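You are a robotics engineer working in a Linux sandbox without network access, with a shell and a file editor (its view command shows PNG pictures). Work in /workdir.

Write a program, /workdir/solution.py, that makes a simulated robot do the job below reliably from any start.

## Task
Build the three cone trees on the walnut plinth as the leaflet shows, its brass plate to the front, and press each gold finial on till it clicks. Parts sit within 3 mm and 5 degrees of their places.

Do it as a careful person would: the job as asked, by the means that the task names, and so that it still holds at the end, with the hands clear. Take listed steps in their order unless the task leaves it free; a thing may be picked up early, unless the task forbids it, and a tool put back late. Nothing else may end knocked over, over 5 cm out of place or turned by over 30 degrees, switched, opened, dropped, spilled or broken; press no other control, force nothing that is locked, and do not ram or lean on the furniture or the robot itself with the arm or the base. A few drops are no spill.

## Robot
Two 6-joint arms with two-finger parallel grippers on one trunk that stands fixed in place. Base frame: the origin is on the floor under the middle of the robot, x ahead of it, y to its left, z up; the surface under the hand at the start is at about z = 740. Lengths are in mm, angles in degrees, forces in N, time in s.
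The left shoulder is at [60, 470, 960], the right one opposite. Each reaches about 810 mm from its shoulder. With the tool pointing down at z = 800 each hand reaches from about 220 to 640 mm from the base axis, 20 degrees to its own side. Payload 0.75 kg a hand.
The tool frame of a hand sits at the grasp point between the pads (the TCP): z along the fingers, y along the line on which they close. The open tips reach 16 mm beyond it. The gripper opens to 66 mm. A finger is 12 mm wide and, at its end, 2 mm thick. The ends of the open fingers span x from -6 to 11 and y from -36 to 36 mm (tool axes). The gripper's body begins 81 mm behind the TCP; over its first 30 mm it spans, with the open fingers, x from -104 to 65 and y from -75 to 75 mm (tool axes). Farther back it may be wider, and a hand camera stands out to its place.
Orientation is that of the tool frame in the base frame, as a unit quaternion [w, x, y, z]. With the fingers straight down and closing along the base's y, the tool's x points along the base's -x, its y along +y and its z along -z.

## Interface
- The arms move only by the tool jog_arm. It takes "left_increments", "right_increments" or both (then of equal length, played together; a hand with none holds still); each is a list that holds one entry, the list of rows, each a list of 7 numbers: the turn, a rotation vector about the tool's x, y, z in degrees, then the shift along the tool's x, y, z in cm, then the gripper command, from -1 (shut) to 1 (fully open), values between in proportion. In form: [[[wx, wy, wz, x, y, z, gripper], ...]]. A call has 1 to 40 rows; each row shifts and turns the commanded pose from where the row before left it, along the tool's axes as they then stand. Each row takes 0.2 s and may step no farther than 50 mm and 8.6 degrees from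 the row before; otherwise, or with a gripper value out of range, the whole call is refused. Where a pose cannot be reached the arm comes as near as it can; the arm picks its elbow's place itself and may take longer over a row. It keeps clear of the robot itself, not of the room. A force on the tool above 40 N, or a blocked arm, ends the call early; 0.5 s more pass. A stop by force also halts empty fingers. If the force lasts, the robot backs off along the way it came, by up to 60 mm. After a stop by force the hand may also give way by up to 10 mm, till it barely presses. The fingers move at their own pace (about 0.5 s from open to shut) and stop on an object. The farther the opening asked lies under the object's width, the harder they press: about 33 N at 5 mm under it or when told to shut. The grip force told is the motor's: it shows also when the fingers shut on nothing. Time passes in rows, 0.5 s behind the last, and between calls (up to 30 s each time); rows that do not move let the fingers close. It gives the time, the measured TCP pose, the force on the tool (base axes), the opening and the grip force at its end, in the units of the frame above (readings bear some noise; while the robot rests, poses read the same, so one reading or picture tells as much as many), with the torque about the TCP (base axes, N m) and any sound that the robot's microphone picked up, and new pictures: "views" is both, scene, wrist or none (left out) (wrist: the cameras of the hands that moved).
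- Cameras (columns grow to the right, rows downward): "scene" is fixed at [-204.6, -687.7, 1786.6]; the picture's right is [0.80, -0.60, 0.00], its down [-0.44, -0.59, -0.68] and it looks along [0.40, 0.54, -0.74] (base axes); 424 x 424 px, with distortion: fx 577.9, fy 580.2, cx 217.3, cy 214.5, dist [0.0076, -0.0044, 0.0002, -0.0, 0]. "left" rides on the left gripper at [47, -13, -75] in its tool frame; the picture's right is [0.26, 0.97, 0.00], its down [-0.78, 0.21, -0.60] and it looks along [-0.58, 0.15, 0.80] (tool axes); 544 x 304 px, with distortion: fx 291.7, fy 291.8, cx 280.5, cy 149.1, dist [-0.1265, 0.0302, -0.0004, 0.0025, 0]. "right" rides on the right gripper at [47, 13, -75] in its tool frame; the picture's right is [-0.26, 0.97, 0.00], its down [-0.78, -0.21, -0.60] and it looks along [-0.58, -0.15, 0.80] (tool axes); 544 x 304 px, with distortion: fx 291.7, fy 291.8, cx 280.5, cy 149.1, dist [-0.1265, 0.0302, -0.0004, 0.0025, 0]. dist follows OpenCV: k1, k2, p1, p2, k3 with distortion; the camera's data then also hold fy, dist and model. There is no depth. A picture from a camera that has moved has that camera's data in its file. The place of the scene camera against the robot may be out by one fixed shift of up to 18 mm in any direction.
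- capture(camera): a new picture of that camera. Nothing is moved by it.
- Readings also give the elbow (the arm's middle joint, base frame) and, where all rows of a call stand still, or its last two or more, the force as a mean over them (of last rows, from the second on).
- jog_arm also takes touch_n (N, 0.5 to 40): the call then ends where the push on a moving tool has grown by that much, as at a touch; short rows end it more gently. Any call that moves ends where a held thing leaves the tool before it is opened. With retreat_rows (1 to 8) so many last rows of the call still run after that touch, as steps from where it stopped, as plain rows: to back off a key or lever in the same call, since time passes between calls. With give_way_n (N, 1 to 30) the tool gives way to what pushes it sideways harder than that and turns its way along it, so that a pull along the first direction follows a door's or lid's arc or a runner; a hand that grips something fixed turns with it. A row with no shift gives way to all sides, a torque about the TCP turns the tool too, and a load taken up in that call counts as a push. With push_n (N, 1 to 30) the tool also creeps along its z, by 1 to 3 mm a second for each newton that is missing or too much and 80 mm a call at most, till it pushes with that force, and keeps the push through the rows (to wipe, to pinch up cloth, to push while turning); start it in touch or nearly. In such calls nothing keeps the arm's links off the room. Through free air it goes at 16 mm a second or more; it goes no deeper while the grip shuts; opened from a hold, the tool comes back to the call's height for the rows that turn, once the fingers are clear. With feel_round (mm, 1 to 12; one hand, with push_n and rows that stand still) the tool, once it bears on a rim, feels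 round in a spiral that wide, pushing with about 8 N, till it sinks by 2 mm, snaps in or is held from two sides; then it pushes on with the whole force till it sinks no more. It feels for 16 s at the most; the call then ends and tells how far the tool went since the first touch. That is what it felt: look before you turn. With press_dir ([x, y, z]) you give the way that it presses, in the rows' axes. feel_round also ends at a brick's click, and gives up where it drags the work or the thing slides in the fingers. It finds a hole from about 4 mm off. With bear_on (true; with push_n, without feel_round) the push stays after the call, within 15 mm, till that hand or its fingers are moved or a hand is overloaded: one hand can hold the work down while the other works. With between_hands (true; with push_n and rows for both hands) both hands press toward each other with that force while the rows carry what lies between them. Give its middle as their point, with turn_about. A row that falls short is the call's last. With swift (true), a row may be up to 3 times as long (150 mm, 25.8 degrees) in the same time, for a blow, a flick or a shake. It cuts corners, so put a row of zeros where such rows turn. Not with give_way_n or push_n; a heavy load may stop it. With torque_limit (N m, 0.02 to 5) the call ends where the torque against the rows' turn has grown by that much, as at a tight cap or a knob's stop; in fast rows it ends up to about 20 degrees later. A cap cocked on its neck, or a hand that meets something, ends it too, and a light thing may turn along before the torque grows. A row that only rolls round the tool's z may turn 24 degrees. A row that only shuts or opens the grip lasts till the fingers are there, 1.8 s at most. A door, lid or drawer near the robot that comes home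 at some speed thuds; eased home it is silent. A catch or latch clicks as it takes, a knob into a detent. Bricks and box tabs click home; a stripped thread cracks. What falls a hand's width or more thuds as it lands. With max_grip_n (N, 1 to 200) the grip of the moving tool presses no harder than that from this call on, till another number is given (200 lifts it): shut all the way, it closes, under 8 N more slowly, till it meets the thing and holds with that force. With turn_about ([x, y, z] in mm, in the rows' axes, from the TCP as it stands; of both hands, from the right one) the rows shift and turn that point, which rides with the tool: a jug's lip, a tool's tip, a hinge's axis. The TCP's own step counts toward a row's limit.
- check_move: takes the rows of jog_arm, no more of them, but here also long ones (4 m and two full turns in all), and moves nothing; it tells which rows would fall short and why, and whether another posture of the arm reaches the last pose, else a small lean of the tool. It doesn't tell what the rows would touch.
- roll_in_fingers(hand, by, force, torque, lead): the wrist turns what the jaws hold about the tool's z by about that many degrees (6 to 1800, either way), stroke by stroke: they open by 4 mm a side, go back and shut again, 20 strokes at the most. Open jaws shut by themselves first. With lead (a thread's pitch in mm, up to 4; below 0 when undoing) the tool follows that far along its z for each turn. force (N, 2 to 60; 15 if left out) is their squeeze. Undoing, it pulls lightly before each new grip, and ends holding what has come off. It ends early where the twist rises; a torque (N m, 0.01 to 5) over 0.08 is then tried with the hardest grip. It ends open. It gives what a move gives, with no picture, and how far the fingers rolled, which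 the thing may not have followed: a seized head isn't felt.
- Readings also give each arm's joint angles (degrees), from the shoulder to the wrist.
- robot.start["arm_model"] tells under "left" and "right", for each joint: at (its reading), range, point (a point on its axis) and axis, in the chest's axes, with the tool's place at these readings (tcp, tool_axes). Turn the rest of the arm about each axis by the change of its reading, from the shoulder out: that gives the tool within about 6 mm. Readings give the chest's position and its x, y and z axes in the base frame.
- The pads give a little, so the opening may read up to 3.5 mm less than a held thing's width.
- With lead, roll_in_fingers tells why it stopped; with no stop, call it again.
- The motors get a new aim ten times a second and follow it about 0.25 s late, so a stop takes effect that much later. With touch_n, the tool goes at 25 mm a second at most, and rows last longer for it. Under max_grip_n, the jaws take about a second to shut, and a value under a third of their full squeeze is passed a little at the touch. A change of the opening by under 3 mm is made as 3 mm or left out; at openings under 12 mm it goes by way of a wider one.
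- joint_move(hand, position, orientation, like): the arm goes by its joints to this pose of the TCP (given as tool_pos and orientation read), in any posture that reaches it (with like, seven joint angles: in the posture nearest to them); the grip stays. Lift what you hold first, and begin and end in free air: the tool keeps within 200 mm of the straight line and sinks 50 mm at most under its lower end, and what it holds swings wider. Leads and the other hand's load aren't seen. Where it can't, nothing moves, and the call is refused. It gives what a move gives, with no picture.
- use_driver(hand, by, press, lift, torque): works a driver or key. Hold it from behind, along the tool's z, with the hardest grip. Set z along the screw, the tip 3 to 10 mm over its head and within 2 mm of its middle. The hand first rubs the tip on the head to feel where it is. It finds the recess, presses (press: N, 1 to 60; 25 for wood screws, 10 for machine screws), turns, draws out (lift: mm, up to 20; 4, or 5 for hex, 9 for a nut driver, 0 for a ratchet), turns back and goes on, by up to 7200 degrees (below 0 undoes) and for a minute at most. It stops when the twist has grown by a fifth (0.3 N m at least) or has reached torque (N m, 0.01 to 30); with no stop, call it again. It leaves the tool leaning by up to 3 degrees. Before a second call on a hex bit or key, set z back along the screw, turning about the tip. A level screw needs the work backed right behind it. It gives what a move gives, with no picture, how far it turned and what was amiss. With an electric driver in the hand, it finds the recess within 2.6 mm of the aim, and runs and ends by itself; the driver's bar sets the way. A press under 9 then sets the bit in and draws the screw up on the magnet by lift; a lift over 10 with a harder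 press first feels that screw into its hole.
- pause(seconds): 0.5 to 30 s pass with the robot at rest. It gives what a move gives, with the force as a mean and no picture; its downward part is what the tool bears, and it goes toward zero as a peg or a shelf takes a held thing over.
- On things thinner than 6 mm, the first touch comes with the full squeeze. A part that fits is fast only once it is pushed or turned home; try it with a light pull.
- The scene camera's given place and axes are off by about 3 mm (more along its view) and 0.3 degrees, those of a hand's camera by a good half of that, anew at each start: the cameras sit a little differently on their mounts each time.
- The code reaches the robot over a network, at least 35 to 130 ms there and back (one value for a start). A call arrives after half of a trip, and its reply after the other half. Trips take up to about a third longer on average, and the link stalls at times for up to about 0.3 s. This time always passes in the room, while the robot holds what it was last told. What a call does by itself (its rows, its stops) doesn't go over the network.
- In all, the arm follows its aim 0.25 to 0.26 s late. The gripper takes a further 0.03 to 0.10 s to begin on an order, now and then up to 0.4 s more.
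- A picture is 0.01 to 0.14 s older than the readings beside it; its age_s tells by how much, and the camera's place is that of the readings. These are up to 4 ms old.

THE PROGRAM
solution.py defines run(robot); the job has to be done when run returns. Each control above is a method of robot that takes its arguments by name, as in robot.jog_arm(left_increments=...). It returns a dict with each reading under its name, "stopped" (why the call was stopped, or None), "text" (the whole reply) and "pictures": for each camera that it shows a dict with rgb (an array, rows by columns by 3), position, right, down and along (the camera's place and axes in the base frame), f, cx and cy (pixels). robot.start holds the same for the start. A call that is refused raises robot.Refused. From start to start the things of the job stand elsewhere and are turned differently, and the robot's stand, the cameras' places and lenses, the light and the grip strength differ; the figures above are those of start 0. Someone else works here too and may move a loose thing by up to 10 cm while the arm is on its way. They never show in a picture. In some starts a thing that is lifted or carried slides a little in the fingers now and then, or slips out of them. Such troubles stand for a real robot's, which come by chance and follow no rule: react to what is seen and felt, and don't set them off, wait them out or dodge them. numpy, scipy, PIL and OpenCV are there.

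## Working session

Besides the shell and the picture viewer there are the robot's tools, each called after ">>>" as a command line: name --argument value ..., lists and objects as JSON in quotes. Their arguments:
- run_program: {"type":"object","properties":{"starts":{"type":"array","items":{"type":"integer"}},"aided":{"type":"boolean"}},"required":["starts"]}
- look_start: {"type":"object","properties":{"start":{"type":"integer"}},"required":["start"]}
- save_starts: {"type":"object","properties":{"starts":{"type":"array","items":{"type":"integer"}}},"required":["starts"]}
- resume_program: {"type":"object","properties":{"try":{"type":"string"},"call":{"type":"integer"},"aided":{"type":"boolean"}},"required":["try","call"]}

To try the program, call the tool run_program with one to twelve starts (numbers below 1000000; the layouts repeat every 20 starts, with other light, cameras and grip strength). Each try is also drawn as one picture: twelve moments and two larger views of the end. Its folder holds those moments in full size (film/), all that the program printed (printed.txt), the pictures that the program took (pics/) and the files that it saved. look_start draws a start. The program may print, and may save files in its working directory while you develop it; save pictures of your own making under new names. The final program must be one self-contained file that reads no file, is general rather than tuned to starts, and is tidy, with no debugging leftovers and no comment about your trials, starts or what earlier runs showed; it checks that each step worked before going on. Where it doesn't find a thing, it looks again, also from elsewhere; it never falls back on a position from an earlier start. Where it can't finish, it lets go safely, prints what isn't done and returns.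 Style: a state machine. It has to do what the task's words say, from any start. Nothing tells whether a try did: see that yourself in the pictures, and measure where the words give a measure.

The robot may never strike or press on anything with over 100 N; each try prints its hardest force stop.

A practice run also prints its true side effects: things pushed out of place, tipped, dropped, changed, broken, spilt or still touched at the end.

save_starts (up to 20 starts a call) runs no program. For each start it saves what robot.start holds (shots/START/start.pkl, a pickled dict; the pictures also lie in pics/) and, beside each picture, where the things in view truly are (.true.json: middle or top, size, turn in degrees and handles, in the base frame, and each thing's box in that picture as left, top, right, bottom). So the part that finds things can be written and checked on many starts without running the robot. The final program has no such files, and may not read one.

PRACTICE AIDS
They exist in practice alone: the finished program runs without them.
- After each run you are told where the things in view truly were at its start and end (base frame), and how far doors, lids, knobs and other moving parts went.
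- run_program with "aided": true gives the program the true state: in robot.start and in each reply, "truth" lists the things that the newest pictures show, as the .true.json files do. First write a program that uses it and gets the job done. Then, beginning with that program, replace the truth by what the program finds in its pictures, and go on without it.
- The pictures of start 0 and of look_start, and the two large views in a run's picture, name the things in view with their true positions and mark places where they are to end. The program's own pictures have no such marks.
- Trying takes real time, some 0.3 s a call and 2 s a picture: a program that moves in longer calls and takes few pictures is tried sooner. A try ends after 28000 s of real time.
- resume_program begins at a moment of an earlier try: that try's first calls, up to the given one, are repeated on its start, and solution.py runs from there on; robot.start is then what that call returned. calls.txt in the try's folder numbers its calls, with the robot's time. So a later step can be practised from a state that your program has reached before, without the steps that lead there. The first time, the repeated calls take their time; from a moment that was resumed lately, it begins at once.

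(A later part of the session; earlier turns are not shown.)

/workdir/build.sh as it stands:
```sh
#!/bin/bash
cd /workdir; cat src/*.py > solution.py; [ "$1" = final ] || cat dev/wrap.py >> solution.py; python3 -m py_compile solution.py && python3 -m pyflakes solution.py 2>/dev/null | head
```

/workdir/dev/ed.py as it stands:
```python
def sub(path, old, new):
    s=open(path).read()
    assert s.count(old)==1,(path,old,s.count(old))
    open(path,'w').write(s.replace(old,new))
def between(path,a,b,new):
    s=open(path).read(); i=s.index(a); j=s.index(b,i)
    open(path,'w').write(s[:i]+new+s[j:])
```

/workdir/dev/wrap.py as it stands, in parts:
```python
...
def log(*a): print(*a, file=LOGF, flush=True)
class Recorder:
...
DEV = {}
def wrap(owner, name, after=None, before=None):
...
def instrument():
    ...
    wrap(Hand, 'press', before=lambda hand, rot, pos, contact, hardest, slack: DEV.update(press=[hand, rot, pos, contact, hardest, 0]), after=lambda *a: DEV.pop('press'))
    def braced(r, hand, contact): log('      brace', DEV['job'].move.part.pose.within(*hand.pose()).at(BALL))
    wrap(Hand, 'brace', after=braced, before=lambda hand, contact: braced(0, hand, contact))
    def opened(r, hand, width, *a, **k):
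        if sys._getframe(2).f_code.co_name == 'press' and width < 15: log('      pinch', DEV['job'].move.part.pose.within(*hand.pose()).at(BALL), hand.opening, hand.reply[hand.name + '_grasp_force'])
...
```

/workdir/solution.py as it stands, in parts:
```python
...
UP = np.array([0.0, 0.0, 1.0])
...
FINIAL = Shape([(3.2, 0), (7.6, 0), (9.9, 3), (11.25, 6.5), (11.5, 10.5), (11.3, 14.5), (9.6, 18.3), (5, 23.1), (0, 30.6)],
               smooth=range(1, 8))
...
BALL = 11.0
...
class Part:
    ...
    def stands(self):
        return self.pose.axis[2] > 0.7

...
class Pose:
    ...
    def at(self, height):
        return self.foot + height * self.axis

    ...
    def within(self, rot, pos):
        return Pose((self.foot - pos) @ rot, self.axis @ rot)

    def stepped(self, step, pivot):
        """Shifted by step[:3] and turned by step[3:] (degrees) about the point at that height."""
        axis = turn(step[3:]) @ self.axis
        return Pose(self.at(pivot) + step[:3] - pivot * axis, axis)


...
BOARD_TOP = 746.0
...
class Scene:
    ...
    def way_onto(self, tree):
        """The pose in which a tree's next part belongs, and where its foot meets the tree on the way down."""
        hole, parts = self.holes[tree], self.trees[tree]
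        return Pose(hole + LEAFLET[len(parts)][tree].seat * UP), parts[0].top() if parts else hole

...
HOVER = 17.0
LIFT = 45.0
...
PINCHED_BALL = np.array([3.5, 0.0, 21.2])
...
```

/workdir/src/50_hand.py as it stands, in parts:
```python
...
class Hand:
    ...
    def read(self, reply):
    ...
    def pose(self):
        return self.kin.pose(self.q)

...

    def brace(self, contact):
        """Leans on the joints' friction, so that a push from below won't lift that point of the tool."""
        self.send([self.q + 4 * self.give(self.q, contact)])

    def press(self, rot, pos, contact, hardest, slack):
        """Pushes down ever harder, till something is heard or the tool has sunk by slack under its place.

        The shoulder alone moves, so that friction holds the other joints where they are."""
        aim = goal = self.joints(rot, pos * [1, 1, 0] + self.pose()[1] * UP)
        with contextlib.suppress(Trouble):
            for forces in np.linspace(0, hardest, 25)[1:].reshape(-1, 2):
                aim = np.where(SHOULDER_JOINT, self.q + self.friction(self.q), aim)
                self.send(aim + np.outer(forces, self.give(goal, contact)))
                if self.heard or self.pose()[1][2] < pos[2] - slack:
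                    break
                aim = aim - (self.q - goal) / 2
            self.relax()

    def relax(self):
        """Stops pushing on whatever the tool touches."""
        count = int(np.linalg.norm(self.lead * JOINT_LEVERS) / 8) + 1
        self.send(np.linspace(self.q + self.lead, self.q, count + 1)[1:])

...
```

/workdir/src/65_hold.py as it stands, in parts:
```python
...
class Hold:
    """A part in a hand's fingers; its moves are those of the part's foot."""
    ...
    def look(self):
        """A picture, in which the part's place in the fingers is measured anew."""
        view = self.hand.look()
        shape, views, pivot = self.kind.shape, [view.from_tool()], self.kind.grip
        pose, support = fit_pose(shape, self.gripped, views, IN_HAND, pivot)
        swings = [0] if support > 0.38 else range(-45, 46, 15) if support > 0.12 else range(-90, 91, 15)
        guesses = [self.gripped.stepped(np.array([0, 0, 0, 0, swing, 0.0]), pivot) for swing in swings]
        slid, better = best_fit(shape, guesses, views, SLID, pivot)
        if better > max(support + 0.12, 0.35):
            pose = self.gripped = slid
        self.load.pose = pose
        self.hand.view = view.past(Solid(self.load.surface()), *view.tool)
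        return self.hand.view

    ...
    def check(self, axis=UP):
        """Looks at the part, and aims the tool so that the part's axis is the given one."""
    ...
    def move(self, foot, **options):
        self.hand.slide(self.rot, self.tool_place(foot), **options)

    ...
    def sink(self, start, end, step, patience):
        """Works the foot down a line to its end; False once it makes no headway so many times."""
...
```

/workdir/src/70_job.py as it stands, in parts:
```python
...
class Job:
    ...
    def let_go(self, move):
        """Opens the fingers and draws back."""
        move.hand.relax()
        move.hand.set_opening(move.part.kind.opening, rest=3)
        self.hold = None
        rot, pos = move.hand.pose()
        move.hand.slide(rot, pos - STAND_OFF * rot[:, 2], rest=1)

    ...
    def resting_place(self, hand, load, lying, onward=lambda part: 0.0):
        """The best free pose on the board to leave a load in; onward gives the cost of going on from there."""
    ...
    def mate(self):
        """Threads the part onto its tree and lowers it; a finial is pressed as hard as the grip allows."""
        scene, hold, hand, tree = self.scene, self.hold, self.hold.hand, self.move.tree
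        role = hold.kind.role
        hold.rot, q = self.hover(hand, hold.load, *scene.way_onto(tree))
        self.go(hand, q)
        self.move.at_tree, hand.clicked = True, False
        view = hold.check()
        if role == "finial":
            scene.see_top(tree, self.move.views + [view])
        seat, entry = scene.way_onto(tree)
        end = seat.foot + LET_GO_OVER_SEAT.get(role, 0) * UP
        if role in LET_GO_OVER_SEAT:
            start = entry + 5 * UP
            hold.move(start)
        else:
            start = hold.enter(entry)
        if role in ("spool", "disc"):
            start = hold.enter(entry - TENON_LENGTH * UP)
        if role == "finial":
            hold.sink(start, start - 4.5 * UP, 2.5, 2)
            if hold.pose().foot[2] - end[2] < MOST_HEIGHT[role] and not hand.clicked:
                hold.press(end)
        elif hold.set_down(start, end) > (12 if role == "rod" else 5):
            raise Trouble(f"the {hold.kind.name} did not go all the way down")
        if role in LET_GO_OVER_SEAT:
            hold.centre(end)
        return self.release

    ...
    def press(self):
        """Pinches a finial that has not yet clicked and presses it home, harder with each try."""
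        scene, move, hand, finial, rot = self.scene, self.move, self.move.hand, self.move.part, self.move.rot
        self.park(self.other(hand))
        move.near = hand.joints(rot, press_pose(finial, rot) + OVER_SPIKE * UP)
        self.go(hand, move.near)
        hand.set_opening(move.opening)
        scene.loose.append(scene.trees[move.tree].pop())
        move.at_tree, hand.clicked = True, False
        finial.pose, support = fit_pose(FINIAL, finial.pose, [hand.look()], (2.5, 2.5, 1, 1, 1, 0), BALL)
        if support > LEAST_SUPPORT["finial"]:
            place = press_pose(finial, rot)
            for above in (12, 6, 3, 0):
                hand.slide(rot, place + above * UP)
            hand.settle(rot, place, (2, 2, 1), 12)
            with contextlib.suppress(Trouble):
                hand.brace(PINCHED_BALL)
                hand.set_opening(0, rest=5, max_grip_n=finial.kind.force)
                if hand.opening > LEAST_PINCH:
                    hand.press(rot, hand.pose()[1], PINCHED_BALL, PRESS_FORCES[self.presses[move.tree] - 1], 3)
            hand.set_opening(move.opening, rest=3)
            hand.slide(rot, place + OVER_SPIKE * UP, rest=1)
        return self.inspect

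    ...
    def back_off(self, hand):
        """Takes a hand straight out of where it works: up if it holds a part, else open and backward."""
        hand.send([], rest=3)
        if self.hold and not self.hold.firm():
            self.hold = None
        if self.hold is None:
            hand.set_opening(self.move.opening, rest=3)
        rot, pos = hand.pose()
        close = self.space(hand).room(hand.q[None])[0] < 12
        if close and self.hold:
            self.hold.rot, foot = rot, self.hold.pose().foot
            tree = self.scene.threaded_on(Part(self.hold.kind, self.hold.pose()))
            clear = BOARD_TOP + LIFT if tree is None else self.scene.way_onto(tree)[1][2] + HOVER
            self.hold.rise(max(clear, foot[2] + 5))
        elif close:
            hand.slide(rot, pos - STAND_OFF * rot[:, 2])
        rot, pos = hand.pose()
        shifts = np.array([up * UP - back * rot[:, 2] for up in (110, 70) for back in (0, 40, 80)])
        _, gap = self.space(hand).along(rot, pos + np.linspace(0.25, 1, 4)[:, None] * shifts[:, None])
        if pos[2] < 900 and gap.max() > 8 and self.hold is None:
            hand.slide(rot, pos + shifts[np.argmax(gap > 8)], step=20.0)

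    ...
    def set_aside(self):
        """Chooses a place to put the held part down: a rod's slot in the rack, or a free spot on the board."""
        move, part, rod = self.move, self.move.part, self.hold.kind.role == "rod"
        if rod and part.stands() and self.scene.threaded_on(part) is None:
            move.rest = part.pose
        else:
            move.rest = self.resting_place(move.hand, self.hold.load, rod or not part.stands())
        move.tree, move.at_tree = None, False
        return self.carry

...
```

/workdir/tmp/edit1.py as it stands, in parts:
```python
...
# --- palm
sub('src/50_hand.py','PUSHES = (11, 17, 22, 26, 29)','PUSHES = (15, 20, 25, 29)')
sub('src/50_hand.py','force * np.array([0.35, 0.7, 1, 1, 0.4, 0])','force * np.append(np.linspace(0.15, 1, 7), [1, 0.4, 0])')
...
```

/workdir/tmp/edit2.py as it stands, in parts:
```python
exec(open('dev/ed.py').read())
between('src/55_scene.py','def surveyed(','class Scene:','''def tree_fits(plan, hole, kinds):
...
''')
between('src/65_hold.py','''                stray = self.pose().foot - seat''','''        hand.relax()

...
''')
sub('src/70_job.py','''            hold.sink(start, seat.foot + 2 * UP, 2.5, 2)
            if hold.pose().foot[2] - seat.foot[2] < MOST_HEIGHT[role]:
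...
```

```bash
cd /workdir && cat src/55_scene.py; grep -h -A3 'fit measured' runs/047*/log.txt | grep -A2 'sink' | head -0; for r in runs/047*; do awk '/== .* finial/{p=1} /\] release/{p=0} p' $r/log.txt | grep -E 'sink|snap' | cut -c1-200; done | head -70
```

```text
# ----------------------------------------------------------------------------- the work place

ROBOT_BODY = [Block((0, 0, 810), (352, 1400, 50)), Block((60, 470, 900), (130, 130, 220)),
              Block((60, -470, 900), (130, 130, 220))]


# How far the rod's tip stands out of a cone that is right down, and how high other parts may sit.
PROTRUSION = 12.5
MOST_HEIGHT = {"rod": 4.0, "spool": 4.0, "disc": 4.0, "cone": 1.6, "collar": 6.0, "finial": 4.5}


def measured(shape, guess, views, spread):
    """The pose of a shape that has to be there, pivoted at its top."""
    pose, support = fit_pose(shape, guess, views, spread, shape.height)
    if support < 0.3:
        raise Trouble("the tree was not seen")
    return pose


def tenon_in(cone, views):
    """The pose of the rod's tip that stands out of a cone, and how well the pictures bear it out."""
    guess = Pose(cone.top() + (PROTRUSION - TENON_LENGTH) * UP)
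    return fit_pose(TENON, guess, views, (0.9, 0.9, 1.5, 0.5, 0.5, 0), TENON_LENGTH)


def collar_on(cone, views):
    """The pose of a collar on a cone, by the step in whiteness at its upper rim, and that step's share of the white."""
    heights = np.arange(-54.0, -8)
    points = cone.top() + (10.5 - cone.kind.taper * heights)[:, None, None] * RING + heights[:, None, None] * UP
    whites, counts = np.zeros(len(heights)), np.zeros(len(heights))
    for view in views:
        seen = view.sees(points) & (RING @ unit((view.eye - cone.top()) * [1, 1, 0]) > 0.5)
        whites += (sample(view.light, view.project(points)).min(-1) * seen).sum(1)
        counts += seen.sum(1)
    whites, counts = (np.convolve(sums, np.ones(10), "valid") for sums in (whites, counts))
    bands, enough = whites / np.maximum(counts, 1), counts > 30
    steps = (bands[:-10] - bands[10:]) * enough[:-10] * enough[10:]
    rim = steps.argmax()
    return Pose(cone.top() + (heights[rim + 10] - COLLAR.height) * UP), steps[rim] / (bands[rim] + 0.01)


def tree_fits(plan, hole, kinds):
    """For each part of a tree, its pose in a survey's pictures and how well they bear it out."""
    fits = []
    for kind in kinds:
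        guess = Pose(hole + kind.seat * UP)
        views = nearest_views(plan.views, guess.at(kind.grip), 8)
        if kind.role == "collar":
            fits.append(collar_on(Part(kinds[CONE_STEP], fits[CONE_STEP][0]), views))
        else:
            fits.append(fit_pose(kind.shape, guess, views, (2.2, 2.2, 0.5, 0.2, 0.2, 0), kind.shape.height))
    return fits


class Scene:
    """What is known of the table: the plinth with its trees, the loose parts and what else stands there."""

    def __init__(self, holes, plan):
        self.trees = [[], [], []]
        self.clicked = set()
        self.place_plinth(np.array(holes[:3]) * [1, 1, 0] + PLINTH_TOP * UP)
        self.take_stock(plan)

    def place_plinth(self, holes):
        self.holes, across = holes, unit(holes[2] - holes[0])
        self.plinth = Block(holes[1] - 14 * UP, (98, 328, 28), np.column_stack([np.cross(across, UP), across, UP]))
        for hole, parts in zip(holes, self.trees):
            for part in parts:
                part.pose = Pose(hole + part.kind.seat * UP)

    def see_trees(self, plan):
        """Finds the plinth afresh, strikes off top parts that are gone, and measures what has play on finished trees."""
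        self.place_plinth(find_plinth(plan, self.plinth))
        for tree, parts in enumerate(self.trees):
            fits = tree_fits(plan, self.holes[tree], [step[tree] for step in LEAFLET[:len(parts) + 1]])
            while parts and max(support for _, support in fits[len(parts) - 1:]) < 0.24:
                parts.pop()
                self.clicked.discard(tree)
            if len(parts) == len(LEAFLET):
                for step in CONE_STEP, FINIAL_STEP:
                    parts[step].pose = fits[step][0]

    def askew(self, limit):
        """The parts, with their trees, that stand farther than that off their holes."""
        return [(tree, part) for tree, parts in enumerate(self.trees) for part in parts
                if np.linalg.norm((part.middle() - self.holes[tree])[:2]) > limit]

    def things(self):
        return [self.plinth, self.rack, self.leaflet] + self.loose + [part for tree in self.trees for part in tree]

    def floor_at(self, points):
        """The height of the table, board or plinth under some points."""
        over_board, over_plinth = (block.beyond(points)[..., :2].max(-1) < 0 for block in (self.board, self.plinth))
        return np.where(over_plinth, PLINTH_TOP, np.where(over_board, BOARD_TOP, TABLE_TOP))

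    def step(self):
        """The leaflet's step that is under way."""
        return min(len(parts) for parts in self.trees)

    def wanted(self):
        """The kinds that this step still calls for, by their trees."""
        step = self.step()
        return {tree: LEAFLET[step][tree] for tree, parts in enumerate(self.trees) if len(parts) == step < len(LEAFLET)}

    def missing(self, role, held=None):
        """The kinds of that role whose parts are not held, built in or known to lie somewhere."""
        kinds = [kind for step in LEAFLET for kind in step if kind.role == role]
        for part in self.things() + [held]:
            same = [kind for kind in kinds if isinstance(part, Part) and kind.name == part.kind.name]
            if same:
                kinds.remove(same[0])
        return kinds

    def take_stock(self, plan, held=None):
        """Finds the loose parts afresh."""
        self.board = find_board(plan)
        self.rack = find_rack(plan, self.plinth)
        self.leaflet = find_leaflet(plan, self.rack)
        self.loose = []
        self.loose += find_rods(plan, self.rack, self.missing("rod", held))
        for role in ("cone", "spool", "disc", "collar", "finial"):
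            kinds = self.missing(role, held)
            for name in dict.fromkeys(kind.name for kind in kinds):
                same = [kind for kind in kinds if kind.name == name]
                self.loose += find_upright(plan, same[0], self.board, self.things(), len(same))
        for role in ("cone", "rod", "spool", "disc", "collar", "finial"):
            for kind in self.missing(role, held):
                self.loose += find_fallen(plan, kind, self.things())

    def way_onto(self, tree):
        """The pose in which a tree's next part belongs, and where its foot meets the tree on the way down."""
        hole, parts = self.holes[tree], self.trees[tree]
        return Pose(hole + LEAFLET[len(parts)][tree].seat * UP), parts[0].top() if parts else hole

    def threaded_on(self, part):
        """The tree that a loose part hangs or stands on, or None."""
        offsets = part.pose.foot - self.holes
        trees = np.flatnonzero(np.hypot(offsets[:, 0], offsets[:, 1]) < 12)
        return int(trees[0]) if len(trees) and part.stands() else None

    def see_top(self, tree, views):
        """Measures, in close views, where the next part meets a tree: its hole, or its rod's tip."""
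        parts, spread = self.trees[tree], (2.5, 2.5, 0.8, 0.8, 0.8, 0)
        if not parts:
            self.holes[tree] = measured(HOLE, Pose(self.holes[tree]), views, spread[:3] + (0, 0, 0)).foot
            return
        rod = parts[0]
        if len(parts) > CONE_STEP:
            cone = parts[CONE_STEP]
            cone.pose = measured(cone.kind.shape, cone.pose, views, spread)
            tenon, support = tenon_in(cone, views)
            top = tenon.at(TENON_LENGTH) if support > 0.3 else cone.top() + PROTRUSION * UP
        else:
            guess = Pose(rod.top() - ROD_TOP.height * rod.pose.axis, rod.pose.axis)
            top = measured(ROD_TOP, guess, views, spread).at(ROD_TOP.height)
        aside = (top - self.holes[tree]) * [1, 1, 0]
        self.holes[tree] += unit(aside) * max(np.linalg.norm(aside) - 4.5, 0)
        axis = unit(top - self.holes[tree] + 11 * UP)
        rod.pose = Pose(top - rod.kind.shape.height * axis, axis)

    def places_on(self, tree, kind):
        """The poses in which a part may have come to rest on a tree: in its place, or caught on the rod's shoulder."""
        seat, entry = self.way_onto(tree)
        return [seat] + [Pose(entry - TENON_LENGTH * UP)] * (kind.role in ("spool", "disc"))

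    def see_placed(self, tree, kind, views):
        """The part of that kind, if close views show it on a tree."""
        if kind.role == "collar":
            pose, contrast = collar_on(self.trees[tree][CONE_STEP], views)
            return Part(kind, pose) if contrast > 0.5 else None
        spread, pivot = ((1, 1, 1, 1, 1, 0), 11) if kind.role == "rod" else ((2, 2, 2.5, 2, 2, 0), kind.grip)
        for guess in self.places_on(tree, kind):
            pose, support = fit_pose(kind.shape, guess, views, spread, pivot)
            if support > 0.33:
                return Part(kind, pose)
        return None

    def sits(self, tree, part, views):
        """Whether a part that was seen on a tree is right down and upright."""
        role = part.kind.role
        height = part.pose.foot[2] - self.way_onto(tree)[0].foot[2]
        if role == "cone":
            tenon, support = tenon_in(part, views)
            height = part.top()[2] + PROTRUSION - tenon.at(TENON_LENGTH)[2] if support > 0.35 else height - 2
        return height < MOST_HEIGHT[role] and angle_between(part.pose.axis, UP) < (12 if role == "finial" else 6)


def gaps(points, things):
    """The distance of points from the nearest of some things, up to FAR."""
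    flat = points.reshape(-1, 3)
    x, y, z = np.ascontiguousarray(flat.T)
    gap = np.full(len(flat), FAR)
    for thing in things:
        low, high = thing.bounds()
        near = np.flatnonzero((z < high[2] + FAR) & (y > low[1] - FAR) & (y < high[1] + FAR))
        near = near[(x[near] > low[0] - FAR) & (x[near] < high[0] + FAR)]
        if len(near):
            gap[near] = np.minimum(gap[near], thing.distance(flat[near]))
    return gap.reshape(points.shape[:-1])


def arm_blocks(kin, q):
    """Boxes round an arm's hand and forearm."""
    elbow, wrist, fore, _ = kin.chain(q)
    rot, pos = kin.pose(q)
    return [Block(pos + rot @ [-22, 0, -115], (180, 150, 264), rot), Block((elbow + wrist) / 2, (100, 100, 400), fore)]


class Space:
    """How much room one hand has among the things, at a given opening and with its load."""

    def __init__(self, kin, things, opening, load=None):
        self.kin, self.things = kin, things
        self.fingers, self.body = gripper_points(round(opening), kin.side)
        if load is not None:
            self.fingers = np.vstack([self.fingers, load.surface()])
        self.solids = gripper_solids(round(opening), kin.side)
        self.rods = [np.linspace(thing.pose.foot, thing.top(), 25) for thing in things
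                     if isinstance(thing, Part) and thing.kind.role == "rod"]

    def measure(self, q):
        """For each posture the least gap to any thing, and the lowest point of fingers and load."""
        rot, pos = self.kin.pose(q)
        elbow, wrist, _, _ = self.kin.chain(q)
        fingers, body = (points @ np.swapaxes(rot, 1, 2) + pos[:, None] for points in (self.fingers, self.body))
        forearm = wrist[:, None] + np.linspace(0, 0.8, 7)[:, None] * (elbow - wrist)[:, None]
        forearm = (forearm[:, :, None] + 45 * np.vstack([np.eye(3), -np.eye(3)])).reshape(len(q), -1, 3)
        gap = gaps(np.concatenate([fingers, body, forearm], 1), self.things).min(1)
        for rod in self.rods:  # A rod is thin enough to pass between the gripper's points.
            spine = (rod - pos[:, None]) @ rot
            gap[np.min([solid.distance(spine) for solid in self.solids], (0, 2)) < 3] = 0
        return np.minimum(gap, body[..., 2].min(1) - BOARD_TOP), fingers[..., 2].min(1)

    def room(self, q):
        gap, lowest = self.measure(q)
        return np.minimum(gap, lowest - BOARD_TOP)

    def along(self, rots, places, floor=BOARD_TOP + 1):
        """For ways of tool poses (way, pose), the joint angles and each way's least gap; -1 if barred."""
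        q = self.kin.joints(rots, places)
        fine = ((q > JOINT_LOW + 3) & (q < JOINT_HIGH - 3)).all((1, 2))
        least = np.full(len(q), -1.0)
        if fine.any():
            gap, lowest = (v.reshape(-1, q.shape[1]).min(1) for v in self.measure(q[fine].reshape(-1, 6)))
            least[fine] = np.where(lowest > floor, gap, -1)
        return q, least

    def route(self, start, goal, margin):
        """Corners of a free way in joint space, or None."""
        ends = np.array([start, goal])
        rots, places = self.kin.pose(ends)
        slack = np.minimum(self.room(ends), margin) - 1.5
        nodes = [ends, self.high_postures()]
        for rot, pos in zip(rots, places):
            inward = unit((self.kin.shoulder - pos) * [1, 1, 0])
            shifts = [up * UP + back * way for up in (0, 50, 110, 190, 270) for way in (-rot[:, 2], inward)
                      for back in (0, 60, 140)]
            nodes.append(self.kin.joints(rot, pos + np.unique(shifts, axis=0)))
        nodes = np.vstack(nodes)
        nodes = np.vstack([ends, nodes[2:][~np.isnan(nodes[2:]).any(1)]])

        def free(q):
            reach = np.linalg.norm(self.kin.pose(q)[1][:, None] - places, axis=-1)
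            return self.room(q) >= np.minimum((slack + 0.1 * reach).min(1), margin)

        nodes = nodes[free(nodes) | (np.arange(len(nodes)) < 2)]
        cost = np.linalg.norm((nodes[:, None] - nodes) * JOINT_LEVERS, axis=-1) + 25
        checked = set()
        for _ in range(250):
            before = dijkstra(cost, indices=1, return_predecessors=True)[1]
            if before[0] < 0:
                return None
            path = [0]
            while path[-1] != 1:
                path.append(before[path[-1]])
            for a, b in zip(path, path[1:]):
                if (a, b) not in checked:
                    t = np.linspace(0, 1, int(cost[a, b] / 12) + 2)[1:-1, None]
                    if not free(nodes[a] + t * (nodes[b] - nodes[a])).all():
                        cost[a, b] = cost[b, a] = 0
                        break
                    checked.add((a, b))
            else:
                return nodes[path[1:]]
        return None

    def high_postures(self):
        azimuth, lean, x, y, z = np.random.default_rng(0).uniform(
            (-30, -10, 230, -480, 1000), (100, 50, 500, 60, 1150), (90, 5)).T
        side = self.kin.side
        return self.kin.joints(attitude(side * azimuth, lean), np.column_stack([x, side * y, z]))
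      sink 857 True 791:(0.2 -1.0 0.1) 911:(-1.8 -0.8 -1.8) 908:(-1.2 0.3 -1.8) 906:(-0.4 -0.3 -2.0) 901:(-1.2 -0.3 -2.0)
      sink 859 True 897:(-0.6 0.1 -1.2) 894:(0.2 0.2 0.2)
      !! 860 None ['heard: snap']
      sink 888 True 802:(-1.3 -0.3 -3.8) 932:(-0.7 -0.4 -0.3) 929:(-0.6 -2.2 -5.4) 927:(-0.1 0.2 -0.9) 923:(-0.9 -0.1 -1.9) 921:(-0.4 -1.3 -1.7)
      sink 891 True 917:(0.1 -0.1 -0.7) 914:(0.1 0.0 1.8) 912:(1.3 0.9 3.4)
      !! 895 None ['heard: snap']
      sink 921 True 791:(-0.2 -0.7 0.1) 952:(-1.2 -1.9 -2.6) 949:(0.7 -1.9 -2.0) 947:(0.1 -0.1 -0.6) 943:(-0.9 -0.2 -1.6) 941:(-0.1 -0.4 -0.9)
      sink 923 True 937:(-0.0 -0.3 -1.4) 935:(0.1 -0.1 -0.1)
      !! 945 None ['heard: snap']
      sink 880 True 791:(0.8 0.2 -1.9) 912:(-0.1 -0.2 0.9) 909:(-0.4 0.4 0.5) 906:(-0.5 0.4 0.6) 904:(-0.3 0.3 -0.5) 902:(-0.4 0.6 0.1) 899:(-0.4 -0.1 0.5) 897:(-0.0 0.1 0.0)
      sink 881 True 894:(0.4 0.7 0.0)
      !! 903 None ['heard: snap']
      sink 928 True 802:(1.1 -0.1 -2.8) 953:(-0.5 0.4 -3.8) 950:(-0.3 0.4 -2.8) 947:(-0.2 0.0 -0.7) 944:(-0.2 -1.3 0.3) 941:(-1.2 0.1 -1.8)
      sink 929 True 937:(-0.6 -0.1 -1.8)
      !! 946 None ['heard: snap']
      sink 975 True 802:(-1.4 -1.3 -1.9) 932:(-0.9 -0.4 -0.8) 929:(0.2 0.4 2.2) 927:(0.2 -1.1 -0.1) 924:(-0.3 -1.3 -2.7) 922:(-0.2 -0.9 0.0) 919:(0.7 0.8 1.1) 917:(-0.1 -0.8 0.2)
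      sink 976 True 915:(-0.3 -2.3 -0.4)
      !! 977 None ['heard: snap']
      sink 784 True 791:(-0.1 0.6 -1.2) 912:(-0.5 0.1 0.2) 909:(0.0 -0.1 0.2) 907:(0.4 0.1 0.5) 905:(0.1 -0.4 0.5) 902:(1.0 -0.1 0.5) 900:(-0.0 -0.8 -0.4)
      sink 786 True 897:(-0.6 0.1 -1.0) 894:(-0.3 0.9 0.2)
      !! 797 None ['heard: snap']
      sink 824 True 802:(0.8 1.2 -0.6) 932:(-0.3 -0.1 -0.0) 929:(-0.5 0.5 -0.5) 927:(0.1 0.1 -1.0) 923:(-0.3 -0.3 -0.7) 921:(-1.5 0.2 -0.3) 918:(-0.8 0.1 -1.9)
      sink 825 True 914:(0.2 0.4 0.9)
      !! 828 None ['heard: snap']
      sink 854 True 802:(-0.6 -0.9 -1.2) 952:(-0.0 -0.0 -2.8) 949:(0.6 0.5 1.2) 947:(-0.5 -0.5 -1.4) 943:(0.0 0.3 -0.7) 940:(-0.0 0.1 -0.3)
      sink 856 True 937:(-0.7 -0.2 -1.6) 935:(-1.1 0.4 -0.3)
      !! 859 None ['heard: snap']
      sink 815 True 791:(0.3 -0.3 -0.5) 952:(0.7 1.8 -0.0) 949:(0.4 1.1 0.5) 947:(0.2 0.3 1.0) 945:(-0.4 0.1 -1.8) 943:(-0.1 0.2 0.5) 940:(0.0 0.4 0.1) 938:(-0.0 0.5 0.9)
      sink 817 True 936:(0.2 0.0 -0.3) 933:(-0.1 1.3 0.6)
      !! 819 None ['heard: snap']
      sink 847 True 802:(-0.3 -0.1 0.3) 932:(1.4 0.8 0.3) 929:(0.4 0.2 -0.7) 926:(0.1 0.2 0.2) 924:(-0.5 -0.8 -0.4) 922:(-0.2 0.1 0.8) 919:(1.4 -0.3 1.1) 917:(0.6 0.7 0.6)
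      sink 848 True 915:(0.2 0.2 -0.0)
      !! 850 None ['heard: snap']
      sink 877 True 791:(-0.3 -0.5 -0.7) 912:(1.3 0.9 0.8) 909:(0.1 -0.1 0.4) 907:(-0.3 0.3 -0.7) 903:(-0.3 0.0 0.3) 901:(-0.3 -0.1 1.2) 898:(-0.0 0.1 -0.4)
      sink 879 True 896:(0.2 0.3 1.8) 893:(0.3 1.0 1.3)
      !! 901 None ['heard: snap']
      sink 762 True 791:(-1.3 0.5 -4.0) 951:(1.3 0.1 -3.5) 948:(-0.0 -0.2 -0.2) 946:(-0.2 -0.4 -1.1) 942:(-0.1 -0.6 1.5) 940:(-0.2 -0.4 -0.0) 937:(-0.2 -0.3 2.4) 936:(0.5 0.6 2.4)
      sink 765 True 936:(0.2 0.2 0.9) 933:(0.2 0.0 3.2) 931:(0.7 1.0 2.8)
      !! 771 None ['heard: snap']
      sink 799 True 791:(-0.4 -0.5 -1.0) 911:(1.0 -0.1 -0.7) 908:(0.5 0.4 1.5) 906:(0.3 -0.2 0.1) 903:(-1.4 -0.8 -3.3) 901:(-1.0 0.3 1.4) 898:(-0.2 0.2 2.2) 896:(0.0 0.7 1.8)
      sink 803 True 895:(-0.2 0.1 0.2) 893:(0.7 0.8 2.5) 891:(1.1 1.1 3.8) 891:(0.8 0.9 2.9)
      !! 807 None ['heard: snap']
      sink 836 True 802:(-1.0 -0.3 -5.5) 931:(0.5 -0.8 -1.8) 928:(0.6 -0.8 -0.6) 925:(-0.2 -0.3 0.5) 923:(-0.3 -0.1 0.0) 921:(-0.0 -0.2 -0.7) 918:(0.1 -0.7 -2.1)
      sink 837 True 914:(-0.4 0.1 0.2)
      !! 842 None ['heard: snap']
      sink 760 True 791:(0.6 1.7 -1.9) 952:(0.2 0.5 -1.3) 949:(0.4 -0.0 0.6) 947:(0.5 -0.1 0.4) 945:(0.6 0.3 -1.5) 942:(0.5 0.3 1.0) 940:(1.1 1.4 2.6) 937:(-0.7 0.4 -0.6)
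      sink 761 True 934:(0.7 1.6 0.7)
      !! 785 None ['heard: snap']
      sink 813 True 802:(-1.5 -0.1 -2.0) 932:(0.7 0.4 0.9) 929:(1.5 -0.1 1.1) 927:(0.7 0.3 0.9) 925:(-0.2 -0.0 -1.0) 923:(0.4 -1.1 -2.0) 920:(0.4 -1.2 0.7) 918:(-0.8 0.3 1.7)
      sink 815 True 917:(-0.7 0.0 -0.5) 914:(-0.7 -0.2 1.3)
      !! 818 None ['heard: snap']
      sink 846 True 791:(-1.7 -0.3 -1.0) 912:(-0.7 2.5 1.4) 909:(-0.2 0.9 0.5) 907:(1.6 -0.3 0.6) 905:(0.5 -0.0 -1.0) 902:(-0.3 -0.7 -1.3) 900:(1.2 1.1 0.6) 897:(-0.8 -1.0 -1.7)
      sink 846 True 
      !! 867 None ['heard: snap']
      sink 743 True 802:(1.0 0.4 -0.1) 933:(0.3 -0.3 0.9) 930:(0.3 -0.4 0.2) 927:(0.2 -0.5 -0.0) 925:(-0.4 -0.1 0.1) 922:(0.7 -0.4 -1.0) 920:(0.6 -0.1 -0.7)
      sink 744 True 916:(-0.0 -0.2 -1.3)
      !! 749 None ['heard: snap']
      sink 777 True 791:(0.3 1.0 0.7) 952:(0.4 1.0 0.7) 949:(-0.6 -0.2 -1.0) 947:(-0.4 0.4 1.5) 946:(-0.8 0.3 0.1) 943:(-0.1 0.2 -1.2) 941:(0.2 -0.6 -0.9)
      sink 779 True 937:(-0.3 0.8 1.6) 935:(0.2 0.9 0.8)
      !! 782 None ['heard: snap']
      sink 809 True 791:(-0.4 -0.3 -1.2) 912:(1.3 1.3 1.5) 909:(0.5 0.7 0.4) 907:(0.0 0.0 0.1) 904:(-0.6 -0.2 0.4) 902:(-0.4 -0.2 -0.2) 899:(-0.3 -0.1 -0.5)
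      sink 811 True 896:(-0.1 0.1 0.6) 894:(-0.2 0.2 0.6)
      !! 822 None ['heard: snap']
      sink 879 True 791:(-0.4 1.6 -1.9) 912:(-0.9 -0.4 -0.9) 909:(-0.5 0.5 1.1) 906:(0.6 0.4 2.6) 906:(-0.3 0.8 1.4) 904:(-0.9 0.8 1.0) 901:(-1.4 -0.4 -0.6) 899:(-1.4 -0.6 -1.0)
      sink 880 True 895:(1.0 -0.3 -1.8)
      !! 891 None ['heard: snap']
      sink 921 True 801:(0.7 -1.0 -4.3) 932:(0.1 -0.7 1.5) 929:(-0.4 -0.5 -0.9) 927:(-0.3 -0.3 2.8) 927:(-0.2 0.1 2.7) 925:(0.4 0.1 1.7) 922:(1.1 -0.1 1.4) 920:(-0.4 -0.1 -1.4)
      sink 922 True 916:(-0.5 0.3 -0.4)
      !! 926 None ['heard: snap']
      sink 953 True 791:(3.2 0.6 -0.1) 952:(-0.8 0.4 -1.9) 949:(0.4 0.8 0.4) 947:(-0.5 0.5 0.5) 945:(0.3 -1.0 0.6) 942:(-0.2 -0.1 -1.2) 940:(-0.9 -0.2 -1.8)
```

```bash
cd /workdir && python3 - <<'E'
exec(open('dev/ed.py').read())
between('src/50_hand.py', '    def brace(self, contact):', '    def press(self, rot, pos, contact', '')
sub('src/70_job.py', '''            with contextlib.suppress(Trouble):
                hand.brace(PINCHED_BALL)
''', '''            hand.relax()
            with contextlib.suppress(Trouble):
''')
sub('src/65_hold.py', '''        swings = [0] if support > 0.38 else range(-45, 46, 15) if support > 0.12 else range(-90, 91, 15)
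        guesses = [self.gripped.stepped(np.array([0, 0, 0, 0, swing, 0.0]), pivot) for swing in swings]
''', '''        # A finial's ball fits its outline however it is turned.
        doubt = 90 if support < 0.12 or shape is FINIAL else 45 if support < 0.38 else 0
        guesses = [self.gripped.stepped(np.array([0, 0, 0, 0, swing, 0.0]), pivot) for swing in range(-doubt, doubt + 1, 15)]
''')
sub('src/70_job.py', '''            hold.sink(start, start - 4.5 * UP, 2.5, 2)
''', '''            hold.check()  # On missing the rod's tip it also gives way, by turning in the fingers.
            hold.sink(start, start - 3.5 * UP, 2.5, 2)
            hold.check()
''')
sub('src/70_job.py', '''            clear = BOARD_TOP + LIFT if tree is None else self.scene.way_onto(tree)[1][2] + HOVER
''', '''            clear = max(BOARD_TOP + LIFT, foot[2] + HOVER) if tree is None else self.scene.way_onto(tree)[1][2] + HOVER
''')
sub('src/70_job.py', '''            move.rest = self.resting_place(move.hand, self.hold.load, rod or not part.stands())
''', '''            try:
                move.rest = self.resting_place(move.hand, self.hold.load, lying=rod)
            except Trouble:
                move.rest = self.resting_place(move.hand, self.hold.load, lying=True)
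''')
between('dev/wrap.py', "    def braced(r, hand", "    def opened(r, hand", "    wrap(Hand, 'settle', after=lambda r, hand, rot, pos, within, tries: tries > 5 and log('      settled', rec().n, DEV['job'].move.part.pose.within(*hand.pose()).at(BALL)))\n")
E
cat > dev/expX.py <<'E'
# every finial goes through the fingertip press
def _nopress(h, seat):
    h.sink(h.pose().foot * [1, 1, 0] + (seat[2] + 5) * UP, seat + 2 * UP, 2.5, 2)
Hold.press = _nopress
MOST_TROUBLES = 6
E
sed -n '/def press(self):/,/return self.inspect/p' src/70_job.py; ./build.sh && cat dev/expX.py >> solution.py; df -h /workdir | tail -1
```

```text
    def press(self):
        """Pinches a finial that has not yet clicked and presses it home, harder with each try."""
        scene, move, hand, finial, rot = self.scene, self.move, self.move.hand, self.move.part, self.move.rot
        self.park(self.other(hand))
        move.near = hand.joints(rot, press_pose(finial, rot) + OVER_SPIKE * UP)
        self.go(hand, move.near)
        hand.set_opening(move.opening)
        scene.loose.append(scene.trees[move.tree].pop())
        move.at_tree, hand.clicked = True, False
        finial.pose, support = fit_pose(FINIAL, finial.pose, [hand.look()], (2.5, 2.5, 1, 1, 1, 0), BALL)
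        if support > LEAST_SUPPORT["finial"]:
            place = press_pose(finial, rot)
            for above in (12, 6, 3, 0):
                hand.slide(rot, place + above * UP)
            hand.settle(rot, place, (2, 2, 1), 12)
            hand.relax()
            with contextlib.suppress(Trouble):
                hand.set_opening(0, rest=5, max_grip_n=finial.kind.force)
                if hand.opening > LEAST_PINCH:
                    hand.press(rot, hand.pose()[1], PINCHED_BALL, PRESS_FORCES[self.presses[move.tree] - 1], 3)
            hand.set_opening(move.opening, rest=3)
            hand.slide(rot, place + OVER_SPIKE * UP, rest=1)
        return self.inspect
/dev/vda        252G   15G   67G  19% /
```

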